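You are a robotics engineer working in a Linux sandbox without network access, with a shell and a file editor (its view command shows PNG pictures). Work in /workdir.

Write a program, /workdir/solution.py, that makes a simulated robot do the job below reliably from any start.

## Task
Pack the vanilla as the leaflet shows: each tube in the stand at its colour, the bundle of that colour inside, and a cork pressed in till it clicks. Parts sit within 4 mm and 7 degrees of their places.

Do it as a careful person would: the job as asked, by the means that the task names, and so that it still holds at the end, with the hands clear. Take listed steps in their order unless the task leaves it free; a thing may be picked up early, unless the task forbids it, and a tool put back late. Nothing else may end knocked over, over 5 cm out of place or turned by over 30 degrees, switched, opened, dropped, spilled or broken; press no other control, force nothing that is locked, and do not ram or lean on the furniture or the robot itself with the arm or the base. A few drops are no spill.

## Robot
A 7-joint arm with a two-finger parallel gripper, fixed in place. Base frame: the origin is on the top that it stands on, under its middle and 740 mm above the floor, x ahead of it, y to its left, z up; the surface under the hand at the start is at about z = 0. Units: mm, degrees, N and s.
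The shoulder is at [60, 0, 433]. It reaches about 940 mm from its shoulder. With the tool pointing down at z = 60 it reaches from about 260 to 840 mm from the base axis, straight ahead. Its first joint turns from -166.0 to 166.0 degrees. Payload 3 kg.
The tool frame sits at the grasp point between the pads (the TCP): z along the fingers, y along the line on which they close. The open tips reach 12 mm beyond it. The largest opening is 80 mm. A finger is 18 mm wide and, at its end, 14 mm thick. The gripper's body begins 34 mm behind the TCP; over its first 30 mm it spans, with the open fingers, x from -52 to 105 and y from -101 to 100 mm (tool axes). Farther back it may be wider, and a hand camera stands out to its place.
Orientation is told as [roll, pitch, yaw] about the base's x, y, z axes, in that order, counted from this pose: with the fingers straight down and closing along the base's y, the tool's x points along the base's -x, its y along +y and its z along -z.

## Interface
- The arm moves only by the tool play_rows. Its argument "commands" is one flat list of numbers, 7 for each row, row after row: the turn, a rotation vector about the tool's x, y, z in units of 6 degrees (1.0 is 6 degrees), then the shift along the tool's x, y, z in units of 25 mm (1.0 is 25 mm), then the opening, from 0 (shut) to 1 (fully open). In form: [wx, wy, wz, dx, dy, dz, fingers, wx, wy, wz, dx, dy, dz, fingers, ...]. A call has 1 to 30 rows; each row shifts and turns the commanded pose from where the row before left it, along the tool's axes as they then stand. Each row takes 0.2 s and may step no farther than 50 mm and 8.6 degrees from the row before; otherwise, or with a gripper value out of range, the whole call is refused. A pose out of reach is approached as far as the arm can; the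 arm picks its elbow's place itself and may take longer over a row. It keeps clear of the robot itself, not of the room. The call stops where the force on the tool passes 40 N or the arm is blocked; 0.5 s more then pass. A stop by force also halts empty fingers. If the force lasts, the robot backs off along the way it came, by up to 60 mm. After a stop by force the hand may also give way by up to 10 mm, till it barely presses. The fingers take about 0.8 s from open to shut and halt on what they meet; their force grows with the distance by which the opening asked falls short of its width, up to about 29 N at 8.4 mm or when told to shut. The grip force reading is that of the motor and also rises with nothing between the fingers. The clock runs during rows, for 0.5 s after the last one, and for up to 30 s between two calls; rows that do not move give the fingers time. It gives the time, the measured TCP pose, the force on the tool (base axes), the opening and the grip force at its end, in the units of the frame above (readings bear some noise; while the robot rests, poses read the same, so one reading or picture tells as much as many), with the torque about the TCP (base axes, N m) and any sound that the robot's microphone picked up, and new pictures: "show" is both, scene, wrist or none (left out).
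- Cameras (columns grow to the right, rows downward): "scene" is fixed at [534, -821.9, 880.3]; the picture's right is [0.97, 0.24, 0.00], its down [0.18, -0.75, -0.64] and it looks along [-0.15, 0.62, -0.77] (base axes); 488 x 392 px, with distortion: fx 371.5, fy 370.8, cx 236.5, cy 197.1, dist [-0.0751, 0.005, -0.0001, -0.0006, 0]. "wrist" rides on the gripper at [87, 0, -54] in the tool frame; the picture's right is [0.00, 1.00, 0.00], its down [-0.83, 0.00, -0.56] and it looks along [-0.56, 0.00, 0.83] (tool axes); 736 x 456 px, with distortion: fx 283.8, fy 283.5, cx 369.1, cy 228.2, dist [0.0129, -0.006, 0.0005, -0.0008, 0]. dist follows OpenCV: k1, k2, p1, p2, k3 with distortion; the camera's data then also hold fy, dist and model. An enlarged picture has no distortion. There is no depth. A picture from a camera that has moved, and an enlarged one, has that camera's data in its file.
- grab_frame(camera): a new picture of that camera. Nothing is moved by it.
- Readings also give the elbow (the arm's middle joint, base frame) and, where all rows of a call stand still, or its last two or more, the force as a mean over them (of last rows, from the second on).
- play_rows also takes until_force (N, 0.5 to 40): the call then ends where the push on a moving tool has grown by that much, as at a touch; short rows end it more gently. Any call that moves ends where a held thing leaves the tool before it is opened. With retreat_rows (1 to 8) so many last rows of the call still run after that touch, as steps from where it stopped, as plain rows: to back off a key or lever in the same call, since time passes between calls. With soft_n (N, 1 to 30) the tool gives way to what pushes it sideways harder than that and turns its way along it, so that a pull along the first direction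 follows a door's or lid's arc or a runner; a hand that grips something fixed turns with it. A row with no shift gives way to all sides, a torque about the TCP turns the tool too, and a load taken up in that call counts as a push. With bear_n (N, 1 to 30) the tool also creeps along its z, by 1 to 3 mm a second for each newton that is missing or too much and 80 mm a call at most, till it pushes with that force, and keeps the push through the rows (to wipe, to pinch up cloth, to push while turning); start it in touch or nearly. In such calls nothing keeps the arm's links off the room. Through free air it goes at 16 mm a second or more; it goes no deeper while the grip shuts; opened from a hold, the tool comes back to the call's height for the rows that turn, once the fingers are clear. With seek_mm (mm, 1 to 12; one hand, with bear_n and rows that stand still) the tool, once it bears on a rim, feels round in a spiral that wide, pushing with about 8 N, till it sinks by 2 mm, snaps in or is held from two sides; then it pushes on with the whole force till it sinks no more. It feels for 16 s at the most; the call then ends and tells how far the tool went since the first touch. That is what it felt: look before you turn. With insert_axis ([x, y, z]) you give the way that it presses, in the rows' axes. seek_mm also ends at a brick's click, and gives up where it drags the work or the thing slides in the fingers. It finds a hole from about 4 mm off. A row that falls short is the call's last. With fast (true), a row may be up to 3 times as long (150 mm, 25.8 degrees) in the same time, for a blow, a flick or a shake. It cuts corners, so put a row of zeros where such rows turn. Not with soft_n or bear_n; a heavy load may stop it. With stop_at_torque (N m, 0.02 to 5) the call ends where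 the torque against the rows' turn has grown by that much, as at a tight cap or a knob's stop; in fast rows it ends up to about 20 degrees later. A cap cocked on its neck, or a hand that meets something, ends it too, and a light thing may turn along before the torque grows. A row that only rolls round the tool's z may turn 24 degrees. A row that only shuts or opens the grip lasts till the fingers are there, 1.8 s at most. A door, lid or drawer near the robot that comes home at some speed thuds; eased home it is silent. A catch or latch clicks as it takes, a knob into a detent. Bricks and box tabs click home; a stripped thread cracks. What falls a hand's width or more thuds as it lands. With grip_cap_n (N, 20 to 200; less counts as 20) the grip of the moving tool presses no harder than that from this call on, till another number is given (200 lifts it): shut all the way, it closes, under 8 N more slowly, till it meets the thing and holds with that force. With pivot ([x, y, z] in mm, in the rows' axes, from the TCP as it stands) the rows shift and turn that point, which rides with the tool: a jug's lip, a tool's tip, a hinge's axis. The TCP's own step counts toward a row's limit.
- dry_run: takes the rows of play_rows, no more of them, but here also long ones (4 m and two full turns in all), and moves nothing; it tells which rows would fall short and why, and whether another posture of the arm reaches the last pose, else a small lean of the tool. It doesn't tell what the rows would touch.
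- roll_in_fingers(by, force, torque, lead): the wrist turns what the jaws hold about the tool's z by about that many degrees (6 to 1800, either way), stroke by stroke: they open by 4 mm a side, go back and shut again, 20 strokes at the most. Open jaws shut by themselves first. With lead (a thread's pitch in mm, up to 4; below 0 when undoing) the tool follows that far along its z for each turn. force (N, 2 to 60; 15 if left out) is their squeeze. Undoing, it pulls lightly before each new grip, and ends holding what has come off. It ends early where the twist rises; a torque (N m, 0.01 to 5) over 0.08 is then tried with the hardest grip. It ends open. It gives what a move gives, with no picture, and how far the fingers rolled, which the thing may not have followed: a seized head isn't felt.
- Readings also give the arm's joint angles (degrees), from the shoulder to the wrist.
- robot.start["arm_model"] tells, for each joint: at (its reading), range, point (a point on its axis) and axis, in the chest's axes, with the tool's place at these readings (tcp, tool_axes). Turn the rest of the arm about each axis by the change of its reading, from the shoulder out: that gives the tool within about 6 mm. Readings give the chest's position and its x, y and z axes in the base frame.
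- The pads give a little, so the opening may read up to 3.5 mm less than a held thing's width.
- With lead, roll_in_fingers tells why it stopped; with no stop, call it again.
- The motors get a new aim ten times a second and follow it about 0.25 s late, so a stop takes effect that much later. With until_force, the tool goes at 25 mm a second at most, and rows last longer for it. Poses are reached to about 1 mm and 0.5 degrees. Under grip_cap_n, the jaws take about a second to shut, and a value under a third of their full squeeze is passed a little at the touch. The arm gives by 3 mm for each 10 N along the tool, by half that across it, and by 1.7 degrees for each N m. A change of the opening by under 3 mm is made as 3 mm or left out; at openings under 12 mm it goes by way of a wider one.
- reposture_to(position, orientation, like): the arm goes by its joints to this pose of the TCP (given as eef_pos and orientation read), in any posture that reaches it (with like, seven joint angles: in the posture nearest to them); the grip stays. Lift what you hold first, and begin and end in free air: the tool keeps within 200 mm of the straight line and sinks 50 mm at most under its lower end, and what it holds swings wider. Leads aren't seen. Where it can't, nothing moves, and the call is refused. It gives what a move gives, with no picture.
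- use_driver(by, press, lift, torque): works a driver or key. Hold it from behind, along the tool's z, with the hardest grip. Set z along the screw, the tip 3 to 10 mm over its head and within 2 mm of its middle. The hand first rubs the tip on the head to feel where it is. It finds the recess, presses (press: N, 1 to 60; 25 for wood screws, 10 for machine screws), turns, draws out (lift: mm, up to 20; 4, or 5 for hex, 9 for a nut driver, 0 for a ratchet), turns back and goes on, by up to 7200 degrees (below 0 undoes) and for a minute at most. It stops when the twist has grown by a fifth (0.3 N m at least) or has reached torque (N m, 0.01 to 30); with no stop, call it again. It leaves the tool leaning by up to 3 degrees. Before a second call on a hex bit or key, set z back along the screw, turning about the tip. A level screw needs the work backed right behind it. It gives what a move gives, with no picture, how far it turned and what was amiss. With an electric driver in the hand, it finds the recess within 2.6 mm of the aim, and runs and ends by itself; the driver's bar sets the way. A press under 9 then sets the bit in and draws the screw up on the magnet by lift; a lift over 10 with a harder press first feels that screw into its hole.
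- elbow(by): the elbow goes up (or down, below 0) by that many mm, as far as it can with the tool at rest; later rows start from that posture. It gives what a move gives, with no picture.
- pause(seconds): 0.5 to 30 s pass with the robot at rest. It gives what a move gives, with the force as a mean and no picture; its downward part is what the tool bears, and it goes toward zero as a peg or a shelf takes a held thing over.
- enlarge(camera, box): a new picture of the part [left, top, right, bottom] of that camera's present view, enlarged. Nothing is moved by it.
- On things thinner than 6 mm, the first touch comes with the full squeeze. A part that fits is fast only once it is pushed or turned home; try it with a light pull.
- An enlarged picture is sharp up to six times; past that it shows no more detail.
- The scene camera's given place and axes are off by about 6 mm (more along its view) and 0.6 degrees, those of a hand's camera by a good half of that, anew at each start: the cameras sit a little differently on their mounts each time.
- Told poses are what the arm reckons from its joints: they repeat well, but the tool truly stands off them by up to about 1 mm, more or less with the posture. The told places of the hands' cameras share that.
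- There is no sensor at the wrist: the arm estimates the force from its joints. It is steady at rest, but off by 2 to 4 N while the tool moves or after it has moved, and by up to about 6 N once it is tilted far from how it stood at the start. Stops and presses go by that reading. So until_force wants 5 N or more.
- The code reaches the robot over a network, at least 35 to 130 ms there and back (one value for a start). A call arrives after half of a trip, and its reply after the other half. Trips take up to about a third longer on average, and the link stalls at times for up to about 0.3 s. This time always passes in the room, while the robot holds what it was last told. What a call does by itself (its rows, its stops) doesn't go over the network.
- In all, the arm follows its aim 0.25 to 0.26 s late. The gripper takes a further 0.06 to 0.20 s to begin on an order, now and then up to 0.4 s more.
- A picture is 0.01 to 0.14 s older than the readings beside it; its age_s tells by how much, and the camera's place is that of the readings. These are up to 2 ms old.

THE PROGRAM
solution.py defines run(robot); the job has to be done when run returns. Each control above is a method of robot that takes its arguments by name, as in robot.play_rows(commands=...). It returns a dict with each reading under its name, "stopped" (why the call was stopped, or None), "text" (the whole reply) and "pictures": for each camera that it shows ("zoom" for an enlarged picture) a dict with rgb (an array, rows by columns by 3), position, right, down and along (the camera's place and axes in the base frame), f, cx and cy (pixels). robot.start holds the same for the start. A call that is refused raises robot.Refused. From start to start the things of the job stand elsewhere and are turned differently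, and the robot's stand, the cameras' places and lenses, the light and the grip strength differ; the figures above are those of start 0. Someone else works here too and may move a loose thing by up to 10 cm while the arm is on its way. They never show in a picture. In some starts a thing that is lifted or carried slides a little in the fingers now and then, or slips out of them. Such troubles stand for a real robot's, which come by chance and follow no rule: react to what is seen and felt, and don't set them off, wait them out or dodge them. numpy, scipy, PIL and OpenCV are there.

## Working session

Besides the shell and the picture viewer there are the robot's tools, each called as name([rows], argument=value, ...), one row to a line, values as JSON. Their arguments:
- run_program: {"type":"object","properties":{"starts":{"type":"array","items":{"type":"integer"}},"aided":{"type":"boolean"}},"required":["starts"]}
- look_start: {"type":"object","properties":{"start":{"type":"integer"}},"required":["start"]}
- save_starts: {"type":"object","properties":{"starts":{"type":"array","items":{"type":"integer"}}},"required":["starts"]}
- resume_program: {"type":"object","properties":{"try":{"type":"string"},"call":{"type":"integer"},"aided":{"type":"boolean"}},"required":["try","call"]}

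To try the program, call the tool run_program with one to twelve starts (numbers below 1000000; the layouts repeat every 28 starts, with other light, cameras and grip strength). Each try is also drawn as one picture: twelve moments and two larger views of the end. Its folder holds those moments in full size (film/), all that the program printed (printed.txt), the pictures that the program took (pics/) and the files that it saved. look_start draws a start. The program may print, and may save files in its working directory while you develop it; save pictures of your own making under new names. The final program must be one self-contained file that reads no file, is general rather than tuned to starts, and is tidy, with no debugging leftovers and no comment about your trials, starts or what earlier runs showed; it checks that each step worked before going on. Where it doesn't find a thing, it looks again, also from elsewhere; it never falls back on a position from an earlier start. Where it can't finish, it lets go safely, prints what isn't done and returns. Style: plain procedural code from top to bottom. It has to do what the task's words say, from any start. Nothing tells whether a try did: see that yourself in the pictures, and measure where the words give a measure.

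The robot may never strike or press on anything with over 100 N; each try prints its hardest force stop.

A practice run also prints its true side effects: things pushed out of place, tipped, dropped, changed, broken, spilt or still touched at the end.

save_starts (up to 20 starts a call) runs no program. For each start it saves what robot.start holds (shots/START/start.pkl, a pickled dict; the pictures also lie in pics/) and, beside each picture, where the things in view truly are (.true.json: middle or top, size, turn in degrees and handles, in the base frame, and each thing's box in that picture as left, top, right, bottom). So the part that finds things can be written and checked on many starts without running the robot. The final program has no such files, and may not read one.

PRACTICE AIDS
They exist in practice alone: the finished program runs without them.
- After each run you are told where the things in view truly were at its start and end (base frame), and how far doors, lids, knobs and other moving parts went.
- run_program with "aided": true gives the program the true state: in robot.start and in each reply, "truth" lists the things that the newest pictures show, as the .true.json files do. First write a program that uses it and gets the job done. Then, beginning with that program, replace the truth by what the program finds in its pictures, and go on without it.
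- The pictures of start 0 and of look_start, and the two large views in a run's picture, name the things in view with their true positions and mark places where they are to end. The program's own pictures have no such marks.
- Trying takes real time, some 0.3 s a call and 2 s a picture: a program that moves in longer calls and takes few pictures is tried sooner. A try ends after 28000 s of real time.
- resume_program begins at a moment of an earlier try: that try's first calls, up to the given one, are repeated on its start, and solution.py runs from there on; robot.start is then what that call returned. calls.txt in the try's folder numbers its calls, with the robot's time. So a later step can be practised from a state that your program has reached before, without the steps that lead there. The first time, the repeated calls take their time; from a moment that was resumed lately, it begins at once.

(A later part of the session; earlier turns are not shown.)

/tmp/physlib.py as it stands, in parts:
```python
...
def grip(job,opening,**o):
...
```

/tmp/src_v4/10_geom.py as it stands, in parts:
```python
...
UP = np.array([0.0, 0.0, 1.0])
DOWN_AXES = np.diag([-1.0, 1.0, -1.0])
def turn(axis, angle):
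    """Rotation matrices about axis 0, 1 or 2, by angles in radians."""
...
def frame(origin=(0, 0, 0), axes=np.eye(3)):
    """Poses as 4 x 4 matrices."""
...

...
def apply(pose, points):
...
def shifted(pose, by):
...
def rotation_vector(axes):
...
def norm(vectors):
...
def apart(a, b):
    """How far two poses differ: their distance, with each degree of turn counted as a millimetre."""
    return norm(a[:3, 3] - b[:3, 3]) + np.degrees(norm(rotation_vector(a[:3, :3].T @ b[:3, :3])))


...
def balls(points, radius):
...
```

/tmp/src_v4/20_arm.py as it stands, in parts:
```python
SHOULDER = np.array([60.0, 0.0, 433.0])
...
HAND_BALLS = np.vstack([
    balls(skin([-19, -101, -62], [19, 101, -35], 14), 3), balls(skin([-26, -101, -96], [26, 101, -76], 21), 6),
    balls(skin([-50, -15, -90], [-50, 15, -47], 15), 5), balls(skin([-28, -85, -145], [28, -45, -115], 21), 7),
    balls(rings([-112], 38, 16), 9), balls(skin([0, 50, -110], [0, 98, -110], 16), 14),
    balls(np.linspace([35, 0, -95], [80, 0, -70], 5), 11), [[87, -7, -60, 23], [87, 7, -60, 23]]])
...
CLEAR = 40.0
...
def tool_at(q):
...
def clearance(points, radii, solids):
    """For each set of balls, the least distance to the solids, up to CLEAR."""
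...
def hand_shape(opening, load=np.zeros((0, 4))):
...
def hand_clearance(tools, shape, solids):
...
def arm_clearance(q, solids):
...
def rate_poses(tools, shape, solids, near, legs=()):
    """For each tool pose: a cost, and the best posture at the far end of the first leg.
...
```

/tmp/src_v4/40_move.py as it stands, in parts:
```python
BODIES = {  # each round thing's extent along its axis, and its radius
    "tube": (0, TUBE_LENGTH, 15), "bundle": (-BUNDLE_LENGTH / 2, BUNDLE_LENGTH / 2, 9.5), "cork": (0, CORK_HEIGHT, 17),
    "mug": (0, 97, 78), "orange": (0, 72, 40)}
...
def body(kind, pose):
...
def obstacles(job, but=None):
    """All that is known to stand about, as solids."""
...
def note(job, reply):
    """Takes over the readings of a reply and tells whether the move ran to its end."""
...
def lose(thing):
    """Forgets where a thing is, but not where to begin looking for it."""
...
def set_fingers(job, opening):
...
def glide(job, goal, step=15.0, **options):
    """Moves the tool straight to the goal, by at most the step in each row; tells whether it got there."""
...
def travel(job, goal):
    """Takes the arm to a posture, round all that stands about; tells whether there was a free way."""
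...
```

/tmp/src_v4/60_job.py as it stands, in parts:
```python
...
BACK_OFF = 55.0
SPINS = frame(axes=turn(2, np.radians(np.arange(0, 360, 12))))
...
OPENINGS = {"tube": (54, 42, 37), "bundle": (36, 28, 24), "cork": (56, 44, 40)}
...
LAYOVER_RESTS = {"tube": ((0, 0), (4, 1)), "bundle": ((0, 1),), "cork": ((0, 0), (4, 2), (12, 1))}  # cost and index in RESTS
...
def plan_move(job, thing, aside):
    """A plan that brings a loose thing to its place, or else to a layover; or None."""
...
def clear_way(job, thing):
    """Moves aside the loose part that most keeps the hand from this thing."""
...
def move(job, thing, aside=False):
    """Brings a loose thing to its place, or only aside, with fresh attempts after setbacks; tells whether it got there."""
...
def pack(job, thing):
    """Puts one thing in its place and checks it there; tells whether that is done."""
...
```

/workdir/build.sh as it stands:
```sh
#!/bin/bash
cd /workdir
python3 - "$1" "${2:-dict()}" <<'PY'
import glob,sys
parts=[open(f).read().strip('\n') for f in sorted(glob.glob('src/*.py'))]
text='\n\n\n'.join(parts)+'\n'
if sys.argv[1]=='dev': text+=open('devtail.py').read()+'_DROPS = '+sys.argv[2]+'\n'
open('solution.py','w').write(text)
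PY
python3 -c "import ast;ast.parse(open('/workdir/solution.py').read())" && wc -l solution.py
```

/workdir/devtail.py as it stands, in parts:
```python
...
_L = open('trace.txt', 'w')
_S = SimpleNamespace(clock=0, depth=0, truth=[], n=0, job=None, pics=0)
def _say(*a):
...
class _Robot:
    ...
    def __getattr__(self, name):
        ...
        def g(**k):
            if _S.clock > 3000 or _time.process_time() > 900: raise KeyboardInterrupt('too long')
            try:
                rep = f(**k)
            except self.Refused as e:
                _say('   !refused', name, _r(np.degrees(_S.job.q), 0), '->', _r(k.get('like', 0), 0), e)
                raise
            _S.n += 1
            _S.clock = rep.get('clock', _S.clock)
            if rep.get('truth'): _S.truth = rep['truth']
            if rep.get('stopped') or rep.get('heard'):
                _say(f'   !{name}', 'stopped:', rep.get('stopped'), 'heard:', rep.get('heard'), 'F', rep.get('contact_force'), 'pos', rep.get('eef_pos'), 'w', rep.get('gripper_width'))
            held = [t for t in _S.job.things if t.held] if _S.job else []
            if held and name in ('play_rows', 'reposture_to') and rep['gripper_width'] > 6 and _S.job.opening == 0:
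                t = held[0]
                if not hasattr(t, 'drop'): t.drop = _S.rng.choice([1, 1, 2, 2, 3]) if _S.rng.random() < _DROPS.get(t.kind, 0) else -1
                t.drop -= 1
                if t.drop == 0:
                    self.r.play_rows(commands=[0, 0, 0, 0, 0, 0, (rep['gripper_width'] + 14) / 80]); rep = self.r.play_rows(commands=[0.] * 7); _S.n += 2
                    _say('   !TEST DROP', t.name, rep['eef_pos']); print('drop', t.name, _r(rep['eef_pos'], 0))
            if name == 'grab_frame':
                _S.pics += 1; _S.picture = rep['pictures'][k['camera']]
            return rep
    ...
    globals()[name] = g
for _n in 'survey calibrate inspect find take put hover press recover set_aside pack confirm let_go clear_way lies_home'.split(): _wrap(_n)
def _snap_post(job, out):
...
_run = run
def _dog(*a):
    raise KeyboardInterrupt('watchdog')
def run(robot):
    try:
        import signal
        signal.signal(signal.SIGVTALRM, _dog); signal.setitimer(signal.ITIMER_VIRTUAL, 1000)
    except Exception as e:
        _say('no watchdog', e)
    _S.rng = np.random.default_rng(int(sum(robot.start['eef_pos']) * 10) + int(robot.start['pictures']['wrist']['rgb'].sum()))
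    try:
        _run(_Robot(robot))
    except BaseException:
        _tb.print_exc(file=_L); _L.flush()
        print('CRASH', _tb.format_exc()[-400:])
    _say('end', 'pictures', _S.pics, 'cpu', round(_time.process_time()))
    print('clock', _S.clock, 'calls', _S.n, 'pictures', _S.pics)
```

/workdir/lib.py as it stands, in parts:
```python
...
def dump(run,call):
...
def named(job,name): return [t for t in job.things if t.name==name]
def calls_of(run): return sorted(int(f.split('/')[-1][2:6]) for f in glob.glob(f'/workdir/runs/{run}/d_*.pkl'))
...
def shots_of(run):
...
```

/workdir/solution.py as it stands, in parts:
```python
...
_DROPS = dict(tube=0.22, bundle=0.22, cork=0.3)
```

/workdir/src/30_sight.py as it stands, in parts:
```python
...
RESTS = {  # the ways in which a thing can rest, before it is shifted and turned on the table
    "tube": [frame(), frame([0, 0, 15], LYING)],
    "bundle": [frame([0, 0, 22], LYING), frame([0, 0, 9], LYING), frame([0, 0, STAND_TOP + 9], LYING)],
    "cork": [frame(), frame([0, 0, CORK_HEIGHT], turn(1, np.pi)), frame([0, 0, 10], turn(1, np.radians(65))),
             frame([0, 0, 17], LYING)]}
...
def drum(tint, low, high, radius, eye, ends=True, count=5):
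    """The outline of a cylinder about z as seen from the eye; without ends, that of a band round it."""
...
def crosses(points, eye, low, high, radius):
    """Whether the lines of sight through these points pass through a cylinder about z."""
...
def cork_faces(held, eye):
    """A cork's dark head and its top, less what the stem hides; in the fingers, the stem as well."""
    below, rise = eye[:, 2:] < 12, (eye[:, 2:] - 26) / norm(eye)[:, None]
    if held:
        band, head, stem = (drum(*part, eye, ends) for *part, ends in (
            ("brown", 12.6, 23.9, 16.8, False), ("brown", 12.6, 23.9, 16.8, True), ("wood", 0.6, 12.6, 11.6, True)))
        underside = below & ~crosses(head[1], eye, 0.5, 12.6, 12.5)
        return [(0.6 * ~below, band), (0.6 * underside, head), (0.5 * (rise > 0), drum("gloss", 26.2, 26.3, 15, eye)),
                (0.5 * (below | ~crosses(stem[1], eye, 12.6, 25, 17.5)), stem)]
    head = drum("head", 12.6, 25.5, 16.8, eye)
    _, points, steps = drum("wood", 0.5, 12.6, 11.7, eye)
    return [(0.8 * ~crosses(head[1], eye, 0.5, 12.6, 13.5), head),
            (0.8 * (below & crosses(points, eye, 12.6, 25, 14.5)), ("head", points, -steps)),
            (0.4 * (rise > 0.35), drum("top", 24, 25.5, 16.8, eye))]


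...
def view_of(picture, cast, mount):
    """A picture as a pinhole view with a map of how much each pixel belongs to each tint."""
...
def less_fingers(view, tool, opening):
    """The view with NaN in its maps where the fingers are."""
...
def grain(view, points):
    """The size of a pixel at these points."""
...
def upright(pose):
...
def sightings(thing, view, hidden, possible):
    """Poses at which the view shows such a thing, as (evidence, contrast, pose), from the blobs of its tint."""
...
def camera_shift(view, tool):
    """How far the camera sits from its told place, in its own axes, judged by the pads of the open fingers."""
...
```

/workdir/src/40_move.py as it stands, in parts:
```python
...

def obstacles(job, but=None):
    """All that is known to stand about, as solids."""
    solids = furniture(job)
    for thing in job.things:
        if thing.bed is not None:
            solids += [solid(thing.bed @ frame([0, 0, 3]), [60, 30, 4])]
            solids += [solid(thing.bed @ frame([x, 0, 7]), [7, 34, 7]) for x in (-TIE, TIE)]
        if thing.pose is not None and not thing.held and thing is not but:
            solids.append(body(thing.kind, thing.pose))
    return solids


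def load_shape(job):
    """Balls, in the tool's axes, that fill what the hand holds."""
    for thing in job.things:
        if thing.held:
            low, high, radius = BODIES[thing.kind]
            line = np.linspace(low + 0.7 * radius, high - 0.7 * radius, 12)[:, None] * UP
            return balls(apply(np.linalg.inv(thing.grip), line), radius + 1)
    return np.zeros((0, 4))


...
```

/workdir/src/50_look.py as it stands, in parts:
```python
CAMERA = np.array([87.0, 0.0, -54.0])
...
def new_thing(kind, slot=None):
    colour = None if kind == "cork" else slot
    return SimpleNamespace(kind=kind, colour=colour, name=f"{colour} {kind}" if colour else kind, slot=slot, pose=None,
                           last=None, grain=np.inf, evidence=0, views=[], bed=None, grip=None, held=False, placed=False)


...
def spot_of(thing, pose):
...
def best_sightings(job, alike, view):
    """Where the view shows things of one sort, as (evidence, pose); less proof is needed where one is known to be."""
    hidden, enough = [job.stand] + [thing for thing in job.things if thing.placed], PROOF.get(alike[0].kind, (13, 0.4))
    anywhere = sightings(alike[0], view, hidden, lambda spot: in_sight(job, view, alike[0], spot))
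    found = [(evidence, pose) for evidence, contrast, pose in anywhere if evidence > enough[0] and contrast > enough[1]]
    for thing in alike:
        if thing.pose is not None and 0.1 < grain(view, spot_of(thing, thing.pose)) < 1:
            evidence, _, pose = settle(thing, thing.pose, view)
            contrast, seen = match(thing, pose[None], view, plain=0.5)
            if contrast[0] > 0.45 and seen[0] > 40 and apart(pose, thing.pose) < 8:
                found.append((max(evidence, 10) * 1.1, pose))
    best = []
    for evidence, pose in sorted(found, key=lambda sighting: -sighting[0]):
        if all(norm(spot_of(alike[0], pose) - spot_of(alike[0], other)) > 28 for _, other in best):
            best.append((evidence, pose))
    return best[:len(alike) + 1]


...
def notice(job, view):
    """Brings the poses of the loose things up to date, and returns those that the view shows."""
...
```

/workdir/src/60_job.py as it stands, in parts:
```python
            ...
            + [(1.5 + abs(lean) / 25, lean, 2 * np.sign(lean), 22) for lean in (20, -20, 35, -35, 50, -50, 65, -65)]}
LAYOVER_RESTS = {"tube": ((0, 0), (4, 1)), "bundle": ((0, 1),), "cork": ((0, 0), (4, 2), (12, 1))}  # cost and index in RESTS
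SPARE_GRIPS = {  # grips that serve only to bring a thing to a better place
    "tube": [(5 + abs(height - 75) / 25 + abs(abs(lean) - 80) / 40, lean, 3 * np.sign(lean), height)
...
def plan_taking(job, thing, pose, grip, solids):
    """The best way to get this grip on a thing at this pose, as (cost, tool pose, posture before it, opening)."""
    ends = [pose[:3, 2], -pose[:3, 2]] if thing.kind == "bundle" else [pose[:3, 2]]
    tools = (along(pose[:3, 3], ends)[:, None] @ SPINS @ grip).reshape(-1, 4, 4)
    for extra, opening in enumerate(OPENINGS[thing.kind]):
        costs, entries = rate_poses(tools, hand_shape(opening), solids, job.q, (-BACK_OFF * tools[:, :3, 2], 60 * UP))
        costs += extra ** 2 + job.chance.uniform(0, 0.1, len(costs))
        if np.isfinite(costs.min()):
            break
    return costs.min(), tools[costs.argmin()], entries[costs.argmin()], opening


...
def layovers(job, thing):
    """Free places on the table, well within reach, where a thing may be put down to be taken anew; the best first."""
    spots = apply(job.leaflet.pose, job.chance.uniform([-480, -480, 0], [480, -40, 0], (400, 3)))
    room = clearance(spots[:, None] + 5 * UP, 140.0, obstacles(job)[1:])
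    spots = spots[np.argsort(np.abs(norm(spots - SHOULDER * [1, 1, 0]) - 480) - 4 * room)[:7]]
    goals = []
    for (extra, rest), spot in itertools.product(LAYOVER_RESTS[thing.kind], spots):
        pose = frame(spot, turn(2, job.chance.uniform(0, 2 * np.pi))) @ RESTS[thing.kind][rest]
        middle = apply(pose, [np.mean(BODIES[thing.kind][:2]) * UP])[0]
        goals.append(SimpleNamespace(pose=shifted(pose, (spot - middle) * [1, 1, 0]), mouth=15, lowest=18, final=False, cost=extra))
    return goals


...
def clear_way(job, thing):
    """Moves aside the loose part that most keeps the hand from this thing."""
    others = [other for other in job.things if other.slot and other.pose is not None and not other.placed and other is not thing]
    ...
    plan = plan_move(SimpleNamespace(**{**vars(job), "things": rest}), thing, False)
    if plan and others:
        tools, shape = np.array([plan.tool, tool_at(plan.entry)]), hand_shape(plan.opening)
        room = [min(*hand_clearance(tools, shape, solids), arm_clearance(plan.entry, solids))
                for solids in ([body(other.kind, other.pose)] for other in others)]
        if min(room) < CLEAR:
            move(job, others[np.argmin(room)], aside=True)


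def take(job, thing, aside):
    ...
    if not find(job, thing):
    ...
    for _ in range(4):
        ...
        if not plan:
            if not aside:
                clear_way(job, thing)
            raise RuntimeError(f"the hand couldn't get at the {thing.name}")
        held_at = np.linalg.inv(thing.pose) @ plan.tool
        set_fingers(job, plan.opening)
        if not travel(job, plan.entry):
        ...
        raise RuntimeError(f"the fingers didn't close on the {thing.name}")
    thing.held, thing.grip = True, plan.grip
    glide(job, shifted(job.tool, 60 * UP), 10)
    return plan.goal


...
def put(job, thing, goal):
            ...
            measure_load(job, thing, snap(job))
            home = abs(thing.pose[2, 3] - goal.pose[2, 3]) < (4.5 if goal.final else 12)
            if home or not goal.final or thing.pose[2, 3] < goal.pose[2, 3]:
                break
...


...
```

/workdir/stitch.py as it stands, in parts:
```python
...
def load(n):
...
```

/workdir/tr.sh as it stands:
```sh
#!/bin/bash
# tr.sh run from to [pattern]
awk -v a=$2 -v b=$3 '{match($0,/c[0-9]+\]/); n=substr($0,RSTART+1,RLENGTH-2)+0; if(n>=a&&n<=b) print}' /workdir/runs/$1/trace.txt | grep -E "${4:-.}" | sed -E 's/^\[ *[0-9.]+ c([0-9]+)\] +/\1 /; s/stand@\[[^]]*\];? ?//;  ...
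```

```bash
cd /workdir; export OMP_NUM_THREADS=1 OPENBLAS_NUM_THREADS=1; python3 - <<'E'
def edit(p,pairs):
    s=open(p).read()
    for a,b in pairs:
        assert s.count(a)==1,(p,a,s.count(a))
        s=s.replace(a,b)
    open(p,'w').write(s)
s=open('/workdir/src/30_sight.py').read()
a=s.index('    if held:\n        band');b=s.index('    head = drum("head"')
edit('/workdir/src/30_sight.py',[(s[a:b],'''    if held:
        head, stem = drum("brown", 13.2, 24.3, 17, eye), drum("wood", 0.9, 13.2, 11.5, eye)
        return [(0.6 * ~below, drum("brown", 13.2, 24.3, 17, eye, False)),
                (0.6 * (below & ~crosses(head[1], eye, 0.5, 12.6, 12.5)), head),
                (0.5 * (below | ~crosses(stem[1], eye, 12.6, 25, 17.5)), stem),
                (0.5 * (rise > 0), drum("gloss", 26.6, 26.7, 14.9, eye))]
''')])
edit('/workdir/src/40_move.py',[('''def load_shape(job):
    """Balls, in the tool's axes, that fill what the hand holds."""
    for thing in job.things:
        if thing.held:
            low, high, radius = BODIES[thing.kind]
            line = np.linspace(low + 0.7 * radius, high - 0.7 * radius, 12)[:, None] * UP
            return balls(apply(np.linalg.inv(thing.grip), line), radius + 1)
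    return np.zeros((0, 4))
''','''def filling(kind, pose):
    """Balls that fill a round thing at this pose."""
    low, high, radius = BODIES[kind]
    return balls(apply(pose, np.linspace(low + 0.7 * radius, high - 0.7 * radius, 12)[:, None] * UP), radius + 1)


def load_shape(job):
    """Balls, in the tool's axes, that fill what the hand holds."""
    return np.vstack([np.zeros((0, 4))] + [filling(thing.kind, np.linalg.inv(thing.grip)) for thing in job.things if thing.held])
''')])
edit('/workdir/src/50_look.py',[
("last=None, grain=np.inf, evidence=0, views=[], bed=None, grip=None, held=False, placed=False)",
 "last=None, grain=np.inf, evidence=0, views=[], misses=[], bed=None, grip=None, held=False, placed=False)"),
("        if thing.pose is not None and 0.1 < grain(view, spot_of(thing, thing.pose)) < 1:",
 "        if thing.pose is not None and np.isfinite(thing.grain) and 0.1 < grain(view, spot_of(thing, thing.pose)) < 1:")])
edit('/workdir/src/60_job.py',[
('''LAYOVER_RESTS = {"tube": ((0, 0), (4, 1)), "bundle": ((0, 1),), "cork": ((0, 0), (4, 2), (12, 1))}  # cost and index in RESTS
''','''LAYOVER_POSES = {  # cost and pose; a cork that is upside down comes upright by way of its rim
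    "tube": [(0, RESTS["tube"][0]), (4, RESTS["tube"][1])], "bundle": [(0, RESTS["bundle"][1])],
    "cork": [(0, RESTS["cork"][0]), (3, frame([0, 0, 21], turn(1, np.radians(100)))), (18, RESTS["cork"][1])]}
SLACK = {"tube": 4.5, "cork": 7}
'''),
('''    for (extra, rest), spot in itertools.product(LAYOVER_RESTS[thing.kind], spots):
        pose = frame(spot, turn(2, job.chance.uniform(0, 2 * np.pi))) @ RESTS[thing.kind][rest]
''','''    for (extra, rest), spot in itertools.product(LAYOVER_POSES[thing.kind], spots):
        pose = frame(spot, turn(2, job.chance.uniform(0, 2 * np.pi))) @ rest
'''),
('''    for extra, opening in enumerate(OPENINGS[thing.kind]):
        costs, entries = rate_poses(tools, hand_shape(opening), solids, job.q, (-BACK_OFF * tools[:, :3, 2], 60 * UP))
        costs += extra ** 2 + job.chance.uniform(0, 0.1, len(costs))
''','''    spot, eyes = spot_of(thing, pose), apply(tools, [CAMERA - BACK_OFF * UP])
    doubts = 3.0 * (clearance(spot + np.linspace(0.15, 0.9, 16)[:, None] * (eyes - spot), 0.0, solids) < 3)
    for miss in thing.misses:
        doubts += 2 * np.exp(-((norm(tools - miss)[:, :3].sum(1) if False else np.array([apart(tool, miss) for tool in tools])) / 30) ** 2)
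    for extra, opening in enumerate(OPENINGS[thing.kind]):
        costs, entries = rate_poses(tools, hand_shape(opening), solids, job.q, (-BACK_OFF * tools[:, :3, 2], 60 * UP))
        costs += extra ** 2 + doubts + job.chance.uniform(0, 0.1, len(costs))
'''.replace("((norm(tools - miss)[:, :3].sum(1) if False else np.array([apart(tool, miss) for tool in tools])) / 30)","(apart(tools, miss) / 30)")),
('''    """Moves aside the loose part that most keeps the hand from this thing."""''','''    """Moves aside the loose part that most keeps the hand from this thing; tells whether it did."""'''),
('''    if plan and others:
        tools, shape = np.array([plan.tool, tool_at(plan.entry)]), hand_shape(plan.opening)
        room = [min(*hand_clearance(tools, shape, solids), arm_clearance(plan.entry, solids))
                for solids in ([body(other.kind, other.pose)] for other in others)]
        if min(room) < CLEAR:
            move(job, others[np.argmin(room)], aside=True)
''','''    if not (plan and others):
        return False
    tools, shape = np.array([plan.tool, tool_at(plan.entry)]), hand_shape(plan.opening)
    room = [min(*hand_clearance(tools, shape, solids), arm_clearance(plan.entry, solids))
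            for solids in ([body(other.kind, other.pose)] for other in others)]
    return min(room) < CLEAR and move(job, others[np.argmin(room)], aside=True)


def drag(job, thing):
    """Rolls or draws a low thing under the fingertips towards more room and better reach; tells whether it did."""
    shape, solids = filling(thing.kind, thing.pose), obstacles(job, thing)
    top, ways = shape[:, :3].mean(0) + (shape[0, 3] - 1) * UP, 28 * SPINS[:, :3, 0]
    if np.ptp(shape[:, 2]) > 60:
        return False
    room = clearance(shape[:, :3] + ways[:, None], shape[:, 3], obstacles(job, thing, beds=False)[1:])
    way = ways[np.argmax(room - 0.4 * np.abs(norm(top + ways - SHOULDER) - 640))]
    leans = [turn(2, bearing) @ turn(1, lean) @ turn(2, -bearing) for lean in (0.4, 0.8) for bearing in np.arange(8) * np.pi / 4]
    axes = (np.array([np.eye(3)] + leans)[:, None] @ SPINS[::2, :3, :3] @ DOWN_AXES).reshape(-1, 3, 3)
    tools = frame(top - way / 4, axes) @ frame(-12 * UP)
    tools = shifted(tools, np.outer(top[2] + 3 - apply(tools, hand_shape(0)[len(HAND_BALLS):, :3])[..., 2].min(1), UP))
    costs, entries = rate_poses(tools, hand_shape(0), solids, job.q, (40 * UP, way))
    best = np.argmin(costs + 12 * (1 + axes[:, 2, 2]) + np.abs(axes[:, :, 1] @ way) / 10)
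    set_fingers(job, 0)
    if not (np.isfinite(costs[best]) and travel(job, entries[best])):
        return False
    glide(job, shifted(tools[best], 4 * UP), 10)
    glide(job, shifted(tools[best], -9 * UP), 1.5, until_force=5)
    glide(job, shifted(job.tool, way), 3, bear_n=4)
    glide(job, shifted(job.tool, 40 * UP), 8)
    thing.pose, thing.grain = shifted(thing.pose, way / 2), np.inf
    return True
'''),
('''            if not aside:
                clear_way(job, thing)
            raise RuntimeError(f"the hand couldn't get at the {thing.name}")
        held_at = np.linalg.inv(thing.pose) @ plan.tool
''','''            if aside or not (clear_way(job, thing) or drag(job, thing)):
                raise LookupError(f"the hand can't get at the {thing.name}")
            raise RuntimeError(f"the {thing.name} had to be freed first")
        held_at = np.linalg.inv(thing.pose) @ plan.tool
        thing.misses.append(plan.tool)
'''),
("    thing.held, thing.grip = True, plan.grip\n","    thing.held, thing.grip, thing.misses = True, plan.grip, []\n"),
('''            home = abs(thing.pose[2, 3] - goal.pose[2, 3]) < (4.5 if goal.final else 12)
''','''            home = "snap" in job.heard or abs(thing.pose[2, 3] - goal.pose[2, 3]) < (SLACK[thing.kind] if goal.final else 12)
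'''),
])
edit('/workdir/src/10_geom.py',[("    return norm(a[:3, 3] - b[:3, 3]) + np.degrees(norm(rotation_vector(a[:3, :3].T @ b[:3, :3])))",
"    return norm(a[..., :3, 3] - b[:3, 3]) + np.degrees(norm(rotation_vector(a[..., :3, :3] @ b[:3, :3].T)))")])
edit('/workdir/src/40_move.py',[('''def obstacles(job, but=None):''','''def obstacles(job, but=None, beds=True):'''),("        if thing.bed is not None:","        if beds and thing.bed is not None:")])
E
cat > /tmp/k.py <<'E'
import sys; sys.path.insert(0,'/workdir')
from lib import *
import lib
def fresh(run,c):
    job,v=dump(run,c)
    for t in job.things: t.misses=[]
    return job,v
# flip planning
for run,c in (('017_start13',553),('017_start14',414)):
    job,v=fresh(run,c);th=[t for t in job.things if t.held][0];th.held=False
    th.pose=frame([*th.pose[:2,3],0])@RESTS['cork'][1]
    for k in range(3):
        t0=time.time();p=plan_move(job,th,False)
        print(run,'from',th.pose[:3,3].round(),'tilt',np.degrees(np.arccos(th.pose[2,2])).round(),'->',p and (round(p.cost,1),p.goal.final,np.degrees(np.arccos(p.goal.pose[2,2])).round(),p.grip[:3,3],np.degrees(rotation_vector(p.grip[:3,:3]@DOWN_AXES)).round()),round(time.time()-t0,1))
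        if not p or p.goal.final: break
        g=p.goal.pose;th.pose=g if upright(g) else frame([*g[:2,3],0],turn(2,np.arctan2(g[1,2],g[0,2])))@RESTS['cork'][3]
# drag planning
lib.set_fingers=lambda *a:None;lib.travel=lambda job,q:print('  q',np.degrees(q).round()) or True
lib.glide=lambda job,g,*a,**k:print('  glide',g[:3,3].round(1),g[:3,2].round(2),g[:3,0].round(2),k) or setattr(job,'tool',g)
for run,c in (('017_start11',382),('017_start17',194)):
    job,v=fresh(run,c);notice(job,v);th=named(job,'red bundle')[0];print(run,th.pose[:3,3].round(),th.pose[:3,2].round(2))
    for k in range(3):
        t0=time.time();print(drag(job,th),th.pose[:3,3].round(),round(time.time()-t0,1));p=plan_move(job,th,False);print(' plan',p and (p.cost,p.goal.final))
        if p: break
E
timeout 500 python3 /tmp/k.py
```

```text
017_start13 from [ 10. 375.  27.] tilt 180.0 -> (np.float64(11.6), False, np.float64(100.0), array([-2.,  0., 10.]), array([  -0., -128.,   -0.])) 3.1
017_start13 from [536.   5.  17.] tilt 90.0 -> (np.float64(7.0), True, np.float64(0.0), array([ 0.,  0., 25.]), array([  0., -45.,   0.])) 0.5
017_start14 from [317. -24.  27.] tilt 180.0 -> (np.float64(11.5), False, np.float64(100.0), array([-2.,  0., 10.]), array([  -0., -128.,   -0.])) 3.1
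017_start14 from [ -40. -479.   17.] tilt 90.0 -> (np.float64(8.8), True, np.float64(0.0), array([ 2.,  0., 22.]), array([ 0., 65.,  0.])) 0.8
017_start11 [ 440. -105.   22.] [ 0.71 -0.7   0.  ]
  q [-67.  39.  37. 156.  -2. -11.  85.]
  glide [ 440.  -102.4   54.3] [ 0.28  0.28 -0.92] [0.45 0.81 0.38] {}
  glide [ 440.  -102.4   41.3] [ 0.28  0.28 -0.92] [0.45 0.81 0.38] {'until_force': 5}
  glide [ 426.  -126.6   41.3] [ 0.28  0.28 -0.92] [0.45 0.81 0.38] {'bear_n': 4}
  glide [ 426.  -126.6   81.3] [ 0.28  0.28 -0.92] [0.45 0.81 0.38] {}
True [ 433. -117.   22.] 0.7
 plan (np.float64(12.050902030918017), True)
017_start17 [ 781. -325.    9.] [-0.54 -0.84  0.  ]
  q [-33.  76.  10.  51.  17.  49. -42.]
  glide [ 784.2 -326.7   42.9] [ 0.28  0.28 -0.92] [-0.96  0.04 -0.28] {}
  glide [ 784.2 -326.7   29.9] [ 0.28  0.28 -0.92] [-0.96  0.04 -0.28] {'until_force': 5}
  glide [ 756.9 -332.5   29.9] [ 0.28  0.28 -0.92] [-0.96  0.04 -0.28] {'bear_n': 4}
  glide [ 756.9 -332.5   69.9] [ 0.28  0.28 -0.92] [-0.96  0.04 -0.28] {}
True [ 767. -328.    9.] 0.4
 plan (np.float64(9.919259571358525), True)
```

```bash
cd /workdir; sed -i 's/costs + 12 \* (1 + axes\[:, 2, 2\])/costs + 50 * (1 + axes[:, 2, 2])/' src/60_job.py; python3 - <<'E'
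s=open('/workdir/devtail.py').read()
s=s.replace("_S.clock > 3000 or _time.process_time() > 900","_S.clock - _S.t0 > _DROPS.get('limit', 1700) or _time.process_time() > 700").replace("ITIMER_VIRTUAL, 1000","ITIMER_VIRTUAL, 800")
s=s.replace("job=None, pics=0)","job=None, pics=0, t0=0, dropped=0)")
s=s.replace("clear_way lies_home","clear_way drag lies_home")
s=s.replace("if _S.rng.random() < _DROPS.get(t.kind, 0) else -1","if _S.rng.random() < _DROPS.get(t.kind, 0) and _S.dropped < _DROPS.get('most', 2) else -1")
s=s.replace("                    _say('   !TEST DROP'","                    _S.dropped += 1\n                    _say('   !TEST DROP'")
s=s.replace('''    try:
        _run(_Robot(robot))
''','''    _S.t0 = _S.clock = robot.start['clock']
    try:
        (_resume if 'resume' in _DROPS else _run)(_Robot(robot))
''')
s=s.replace("def _dog(",'''def _resume(robot):
    job = _S.job = SimpleNamespace(**_pickle.load(open(_DROPS['resume'], 'rb'))['job'], robot=robot)
    for t in job.things:
        t.misses, t.drop = [], -1
        if t.held: lose(t)
    note(job, robot.start); job.opening = job.width
    for t in [t for t in job.things[:12] if not t.placed][:_DROPS.get('count', 1)]: print(t.name, pack(job, t))
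def _dog(''')
s=s.replace("int(robot.start['pictures']['wrist']['rgb'].sum())","int(robot.start['joint angles'][0] * 10 + 2000) + sum(int(p['rgb'].sum()) for p in robot.start['pictures'].values())")
s=s.replace("    print('clock', _S.clock, 'calls', _S.n, 'pictures', _S.pics)","    import resource; print('clock', _S.clock, 'calls', _S.n, 'pictures', _S.pics, 'MB', resource.getrusage(0).ru_maxrss // 1024)")
open('/workdir/devtail.py','w').write(s)
E
./build.sh dev "dict(resume='/workdir/runs/017_start11/d_0382_snap.pkl',limit=400,count=1)"; sed -n 378,384p runs/017_start11/calls.txt
```

```text
1494 solution.py
378 736.8 s reposture_to
379 738.4 s reposture_to
380 740.0 s reposture_to
381 740.8 s play_rows
382 740.9 s grab_frame
383 756.4 s reposture_to
384 758.1 s reposture_to
```

resume_program(try="017_start11", call=382, aided=true)

```text
start 11: the program ran to its end; ended at 852 s after 50 calls; force stops 0; side effects: none; picture: runs/018_start11/film.png
truly, at the start (base frame, mm): vanilla stand middle [557.0, 99.0, 17.0], turned 153.0 degrees; red label tube middle [785.0, 295.0, 75.0], turned 116.0 degrees; red tied vanilla bundle middle [418.0, -126.0, 22.0], turned -135.0 degrees; yellow label tube middle [689.0, 421.0, 75.0], turned 70.0 degrees; yellow tied vanilla bundle middle [492.0, -53.0, 22.0], turned -135.0 degrees; green label tube middle [679.0, 324.0, 75.0], turned -79.0 degrees; green tied vanilla bundle middle [382.0, -163.0, 22.0], turned -135.0 degrees; blue label tube middle [808.0, 195.0, 75.0], turned 115.0 degrees; blue tied vanilla bundle middle [455.0, -89.0, 22.0], turned -135.0 degrees; cork stopper middle [618.0, 225.0, 13.0], turned -40.0 degrees; cork stopper middle [436.0, 330.0, 13.0], turned -100.0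 degrees; cork stopper middle [239.0, -14.0, 13.0], turned -93.0 degrees; cork stopper middle [324.0, 204.0, 13.0], turned 148.0 degrees; drying rest middle [437.0, -108.0, 7.0], turned -135.0 degrees; vanilla leaflet middle [805.0, -28.0, 133.0], turned -135.0 degrees
truly, at the end (base frame, mm): vanilla stand middle [557.0, 99.0, 17.0], turned 153.0 degrees; red label tube middle [645.0, 54.0, 83.0], turned -93.0 degrees; red tied vanilla bundle middle [645.0, 54.0, 77.0], turned 104.0 degrees; yellow label tube middle [586.0, 84.0, 83.0], turned 34.0 degrees; yellow tied vanilla bundle middle [492.0, -53.0, 22.0], turned -135.0 degrees; green label tube middle [528.0, 114.0, 83.0], turned -103.0 degrees; green tied vanilla bundle middle [382.0, -163.0, 22.0], turned -135.0 degrees; blue label tube middle [469.0, 143.0, 83.0], turned 127.0 degrees; blue tied vanilla bundle middle [455.0, -89.0, 22.0], turned -135.0 degrees; cork stopper middle [618.0, 225.0, 13.0], turned -40.0 degrees; cork stopper middle [436.0, 330.0, 13.0], turned -100.0 degrees; cork stopper middle [239.0, -14.0, 13.0], turned -93.0 degrees; cork stopper middle [324.0, 204.0, 13.0], turned 148.0 degrees; vanilla leaflet middle [805.0, -28.0, 133.0], turned -135.0 degrees; drying rest middle [437.0, -108.0, 7.0], turned -135.0 degrees
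Setback: the hand can't get at the blue bundle.
Setback: the red bundle had to be freed first.
red bundle True
clock 851.9 calls 50 pictures 6 MB 312
```

```bash
cd /workdir; ls runs | tail -3; wc -l src/* solution.py; tail -2 solution.py; W=190 ./tr.sh 018_start11 0 60 'drag|glide|plan_move|RAISED|stopped|measure' | head -30
```

```text
017_start18
017_start20
018_start11
    89 src/10_geom.py
   192 src/20_arm.py
   354 src/30_sight.py
   109 src/40_move.py
   271 src/50_look.py
   362 src/60_job.py
  1494 solution.py
  2871 total
    import resource; print('clock', _S.clock, 'calls', _S.n, 'pictures', _S.pics, 'MB', resource.getrusage(0).ru_maxrss // 1024)
_DROPS = dict(resume='/workdir/runs/017_start11/d_0382_snap.pkl',limit=400,count=1)
3 plan_move red bundle None
3 plan_move red bundle cost 6.4 final True to [647,55,77] up 1.0 grip [-8.5,0,34] lean [0,-60,0] open 36 q [-29,38,6,122,9,49,14]
8 plan_move blue bundle None
8 take blue bundle RAISED LookupError("the hand can't get at the blue bundle")
8 drag red bundle
13 glide  True to [443.9,-98.8,50.5] off [-0.6,0.2,0.1] push 0.3 w 0.0
14 !play_rows stopped: stopped in row 7: the force on the tool changed by as much as was asked heard: None F [0.4,-0.8,1.1] pos [444.2,-98.8,42.9] w 0.0
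14 glide  False to [443.9,-98.8,37.5] off [0.3,-0,5.4] push 1.1 w 0.0
15 glide  True to [430.2,-123,42.9] off [-0.2,0.4,-0.3] push 5.4 w 0.0
16 glide  True to [430,-122.6,82.6] off [0,-0.5,-0.7] push -1.2 w 0.0
16 take red bundle RAISED RuntimeError('the red bundle had to be freed first')
17 glide  True to [430,-123.1,131.9] off [0,0.4,0.1] push -1.6 w 0.0
23 plan_move red bundle cost 8.3 final True to [647,55,77] up 1.0 grip [-8.5,0,34] lean [0,-45,0] open 28 q [18,31,-15,156,-140,44,14]
31 glide  True to [390.4,-81.7,53.8] off [-0.2,0.1,-0.4] push 1.5 w 28.0
32 glide  True to [406.8,-98.3,30.5] off [0.1,-0.4,1.2] push -0.5 w 28.0
34 glide  True to [407,-98.7,91.7] off [-0.2,0.4,0.2] push -1.1 w 17.8
42 measure_load red bundle True red bundle@[646,54,251] e[1.9,1.4,-0.6] grip [-8.7,-0.2,33.7] rot [-0,-44.7,0] axis [0.004,0.002,1]
43 glide  True to [654.4,58.8,259.7] off [-0,0.5,-0.5] push 1.4 w 17.3
44 glide  True to [654.4,58.8,177] off [0.7,0.4,-0.2] push 0.7 w 17.3
46 glide  True to [690.3,75.2,216] off [0.4,0.3,-0.9] push 0.1 w 30.4
```

```bash
cd /workdir; export OMP_NUM_THREADS=1 OPENBLAS_NUM_THREADS=1; cat > /tmp/m.py <<'E'
import sys,resource; sys.path.insert(0,'/workdir')
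from lib import *
mb=lambda s:print(s,resource.getrusage(0).ru_maxrss//1024,round(time.process_time(),1))
mb('import')
job,v=dump('017_start17',calls_of('017_start17')[0]);cam=np.linalg.inv(job.tool)@v.pose;shots=shots_of('017_start17');mb('shots')
for pic in shots:
    v=view_of(pic,job.cast,np.eye(4));mb('view');tool=v.pose@np.linalg.inv(cam)
    camera_shift(v,tool);mb('shift')
    sightings(job.stand,less_fingers(v,tool,80),[],lambda s:norm(s)<1000);sightings(job.leaflet,v,[],lambda s:norm(s)<1500);mb('sight')
    notice(job,v);mb('notice')
E
python3 /tmp/m.py
```

```text
import 94 0.6
shots 155 1.2
view 361 2.1
shift 361 2.4
sight 361 3.9
notice 361 10.6
view 433 11.3
shift 433 11.7
sight 433 13.3
notice 433 19.1
view 438 19.9
shift 438 20.4
sight 438 22.4
notice 438 29.9
```

```bash
cd /workdir; ./build.sh dev "dict(tube=.04,bundle=.08,cork=.25,most=2,limit=1700)"
```

```text
1494 solution.py
```

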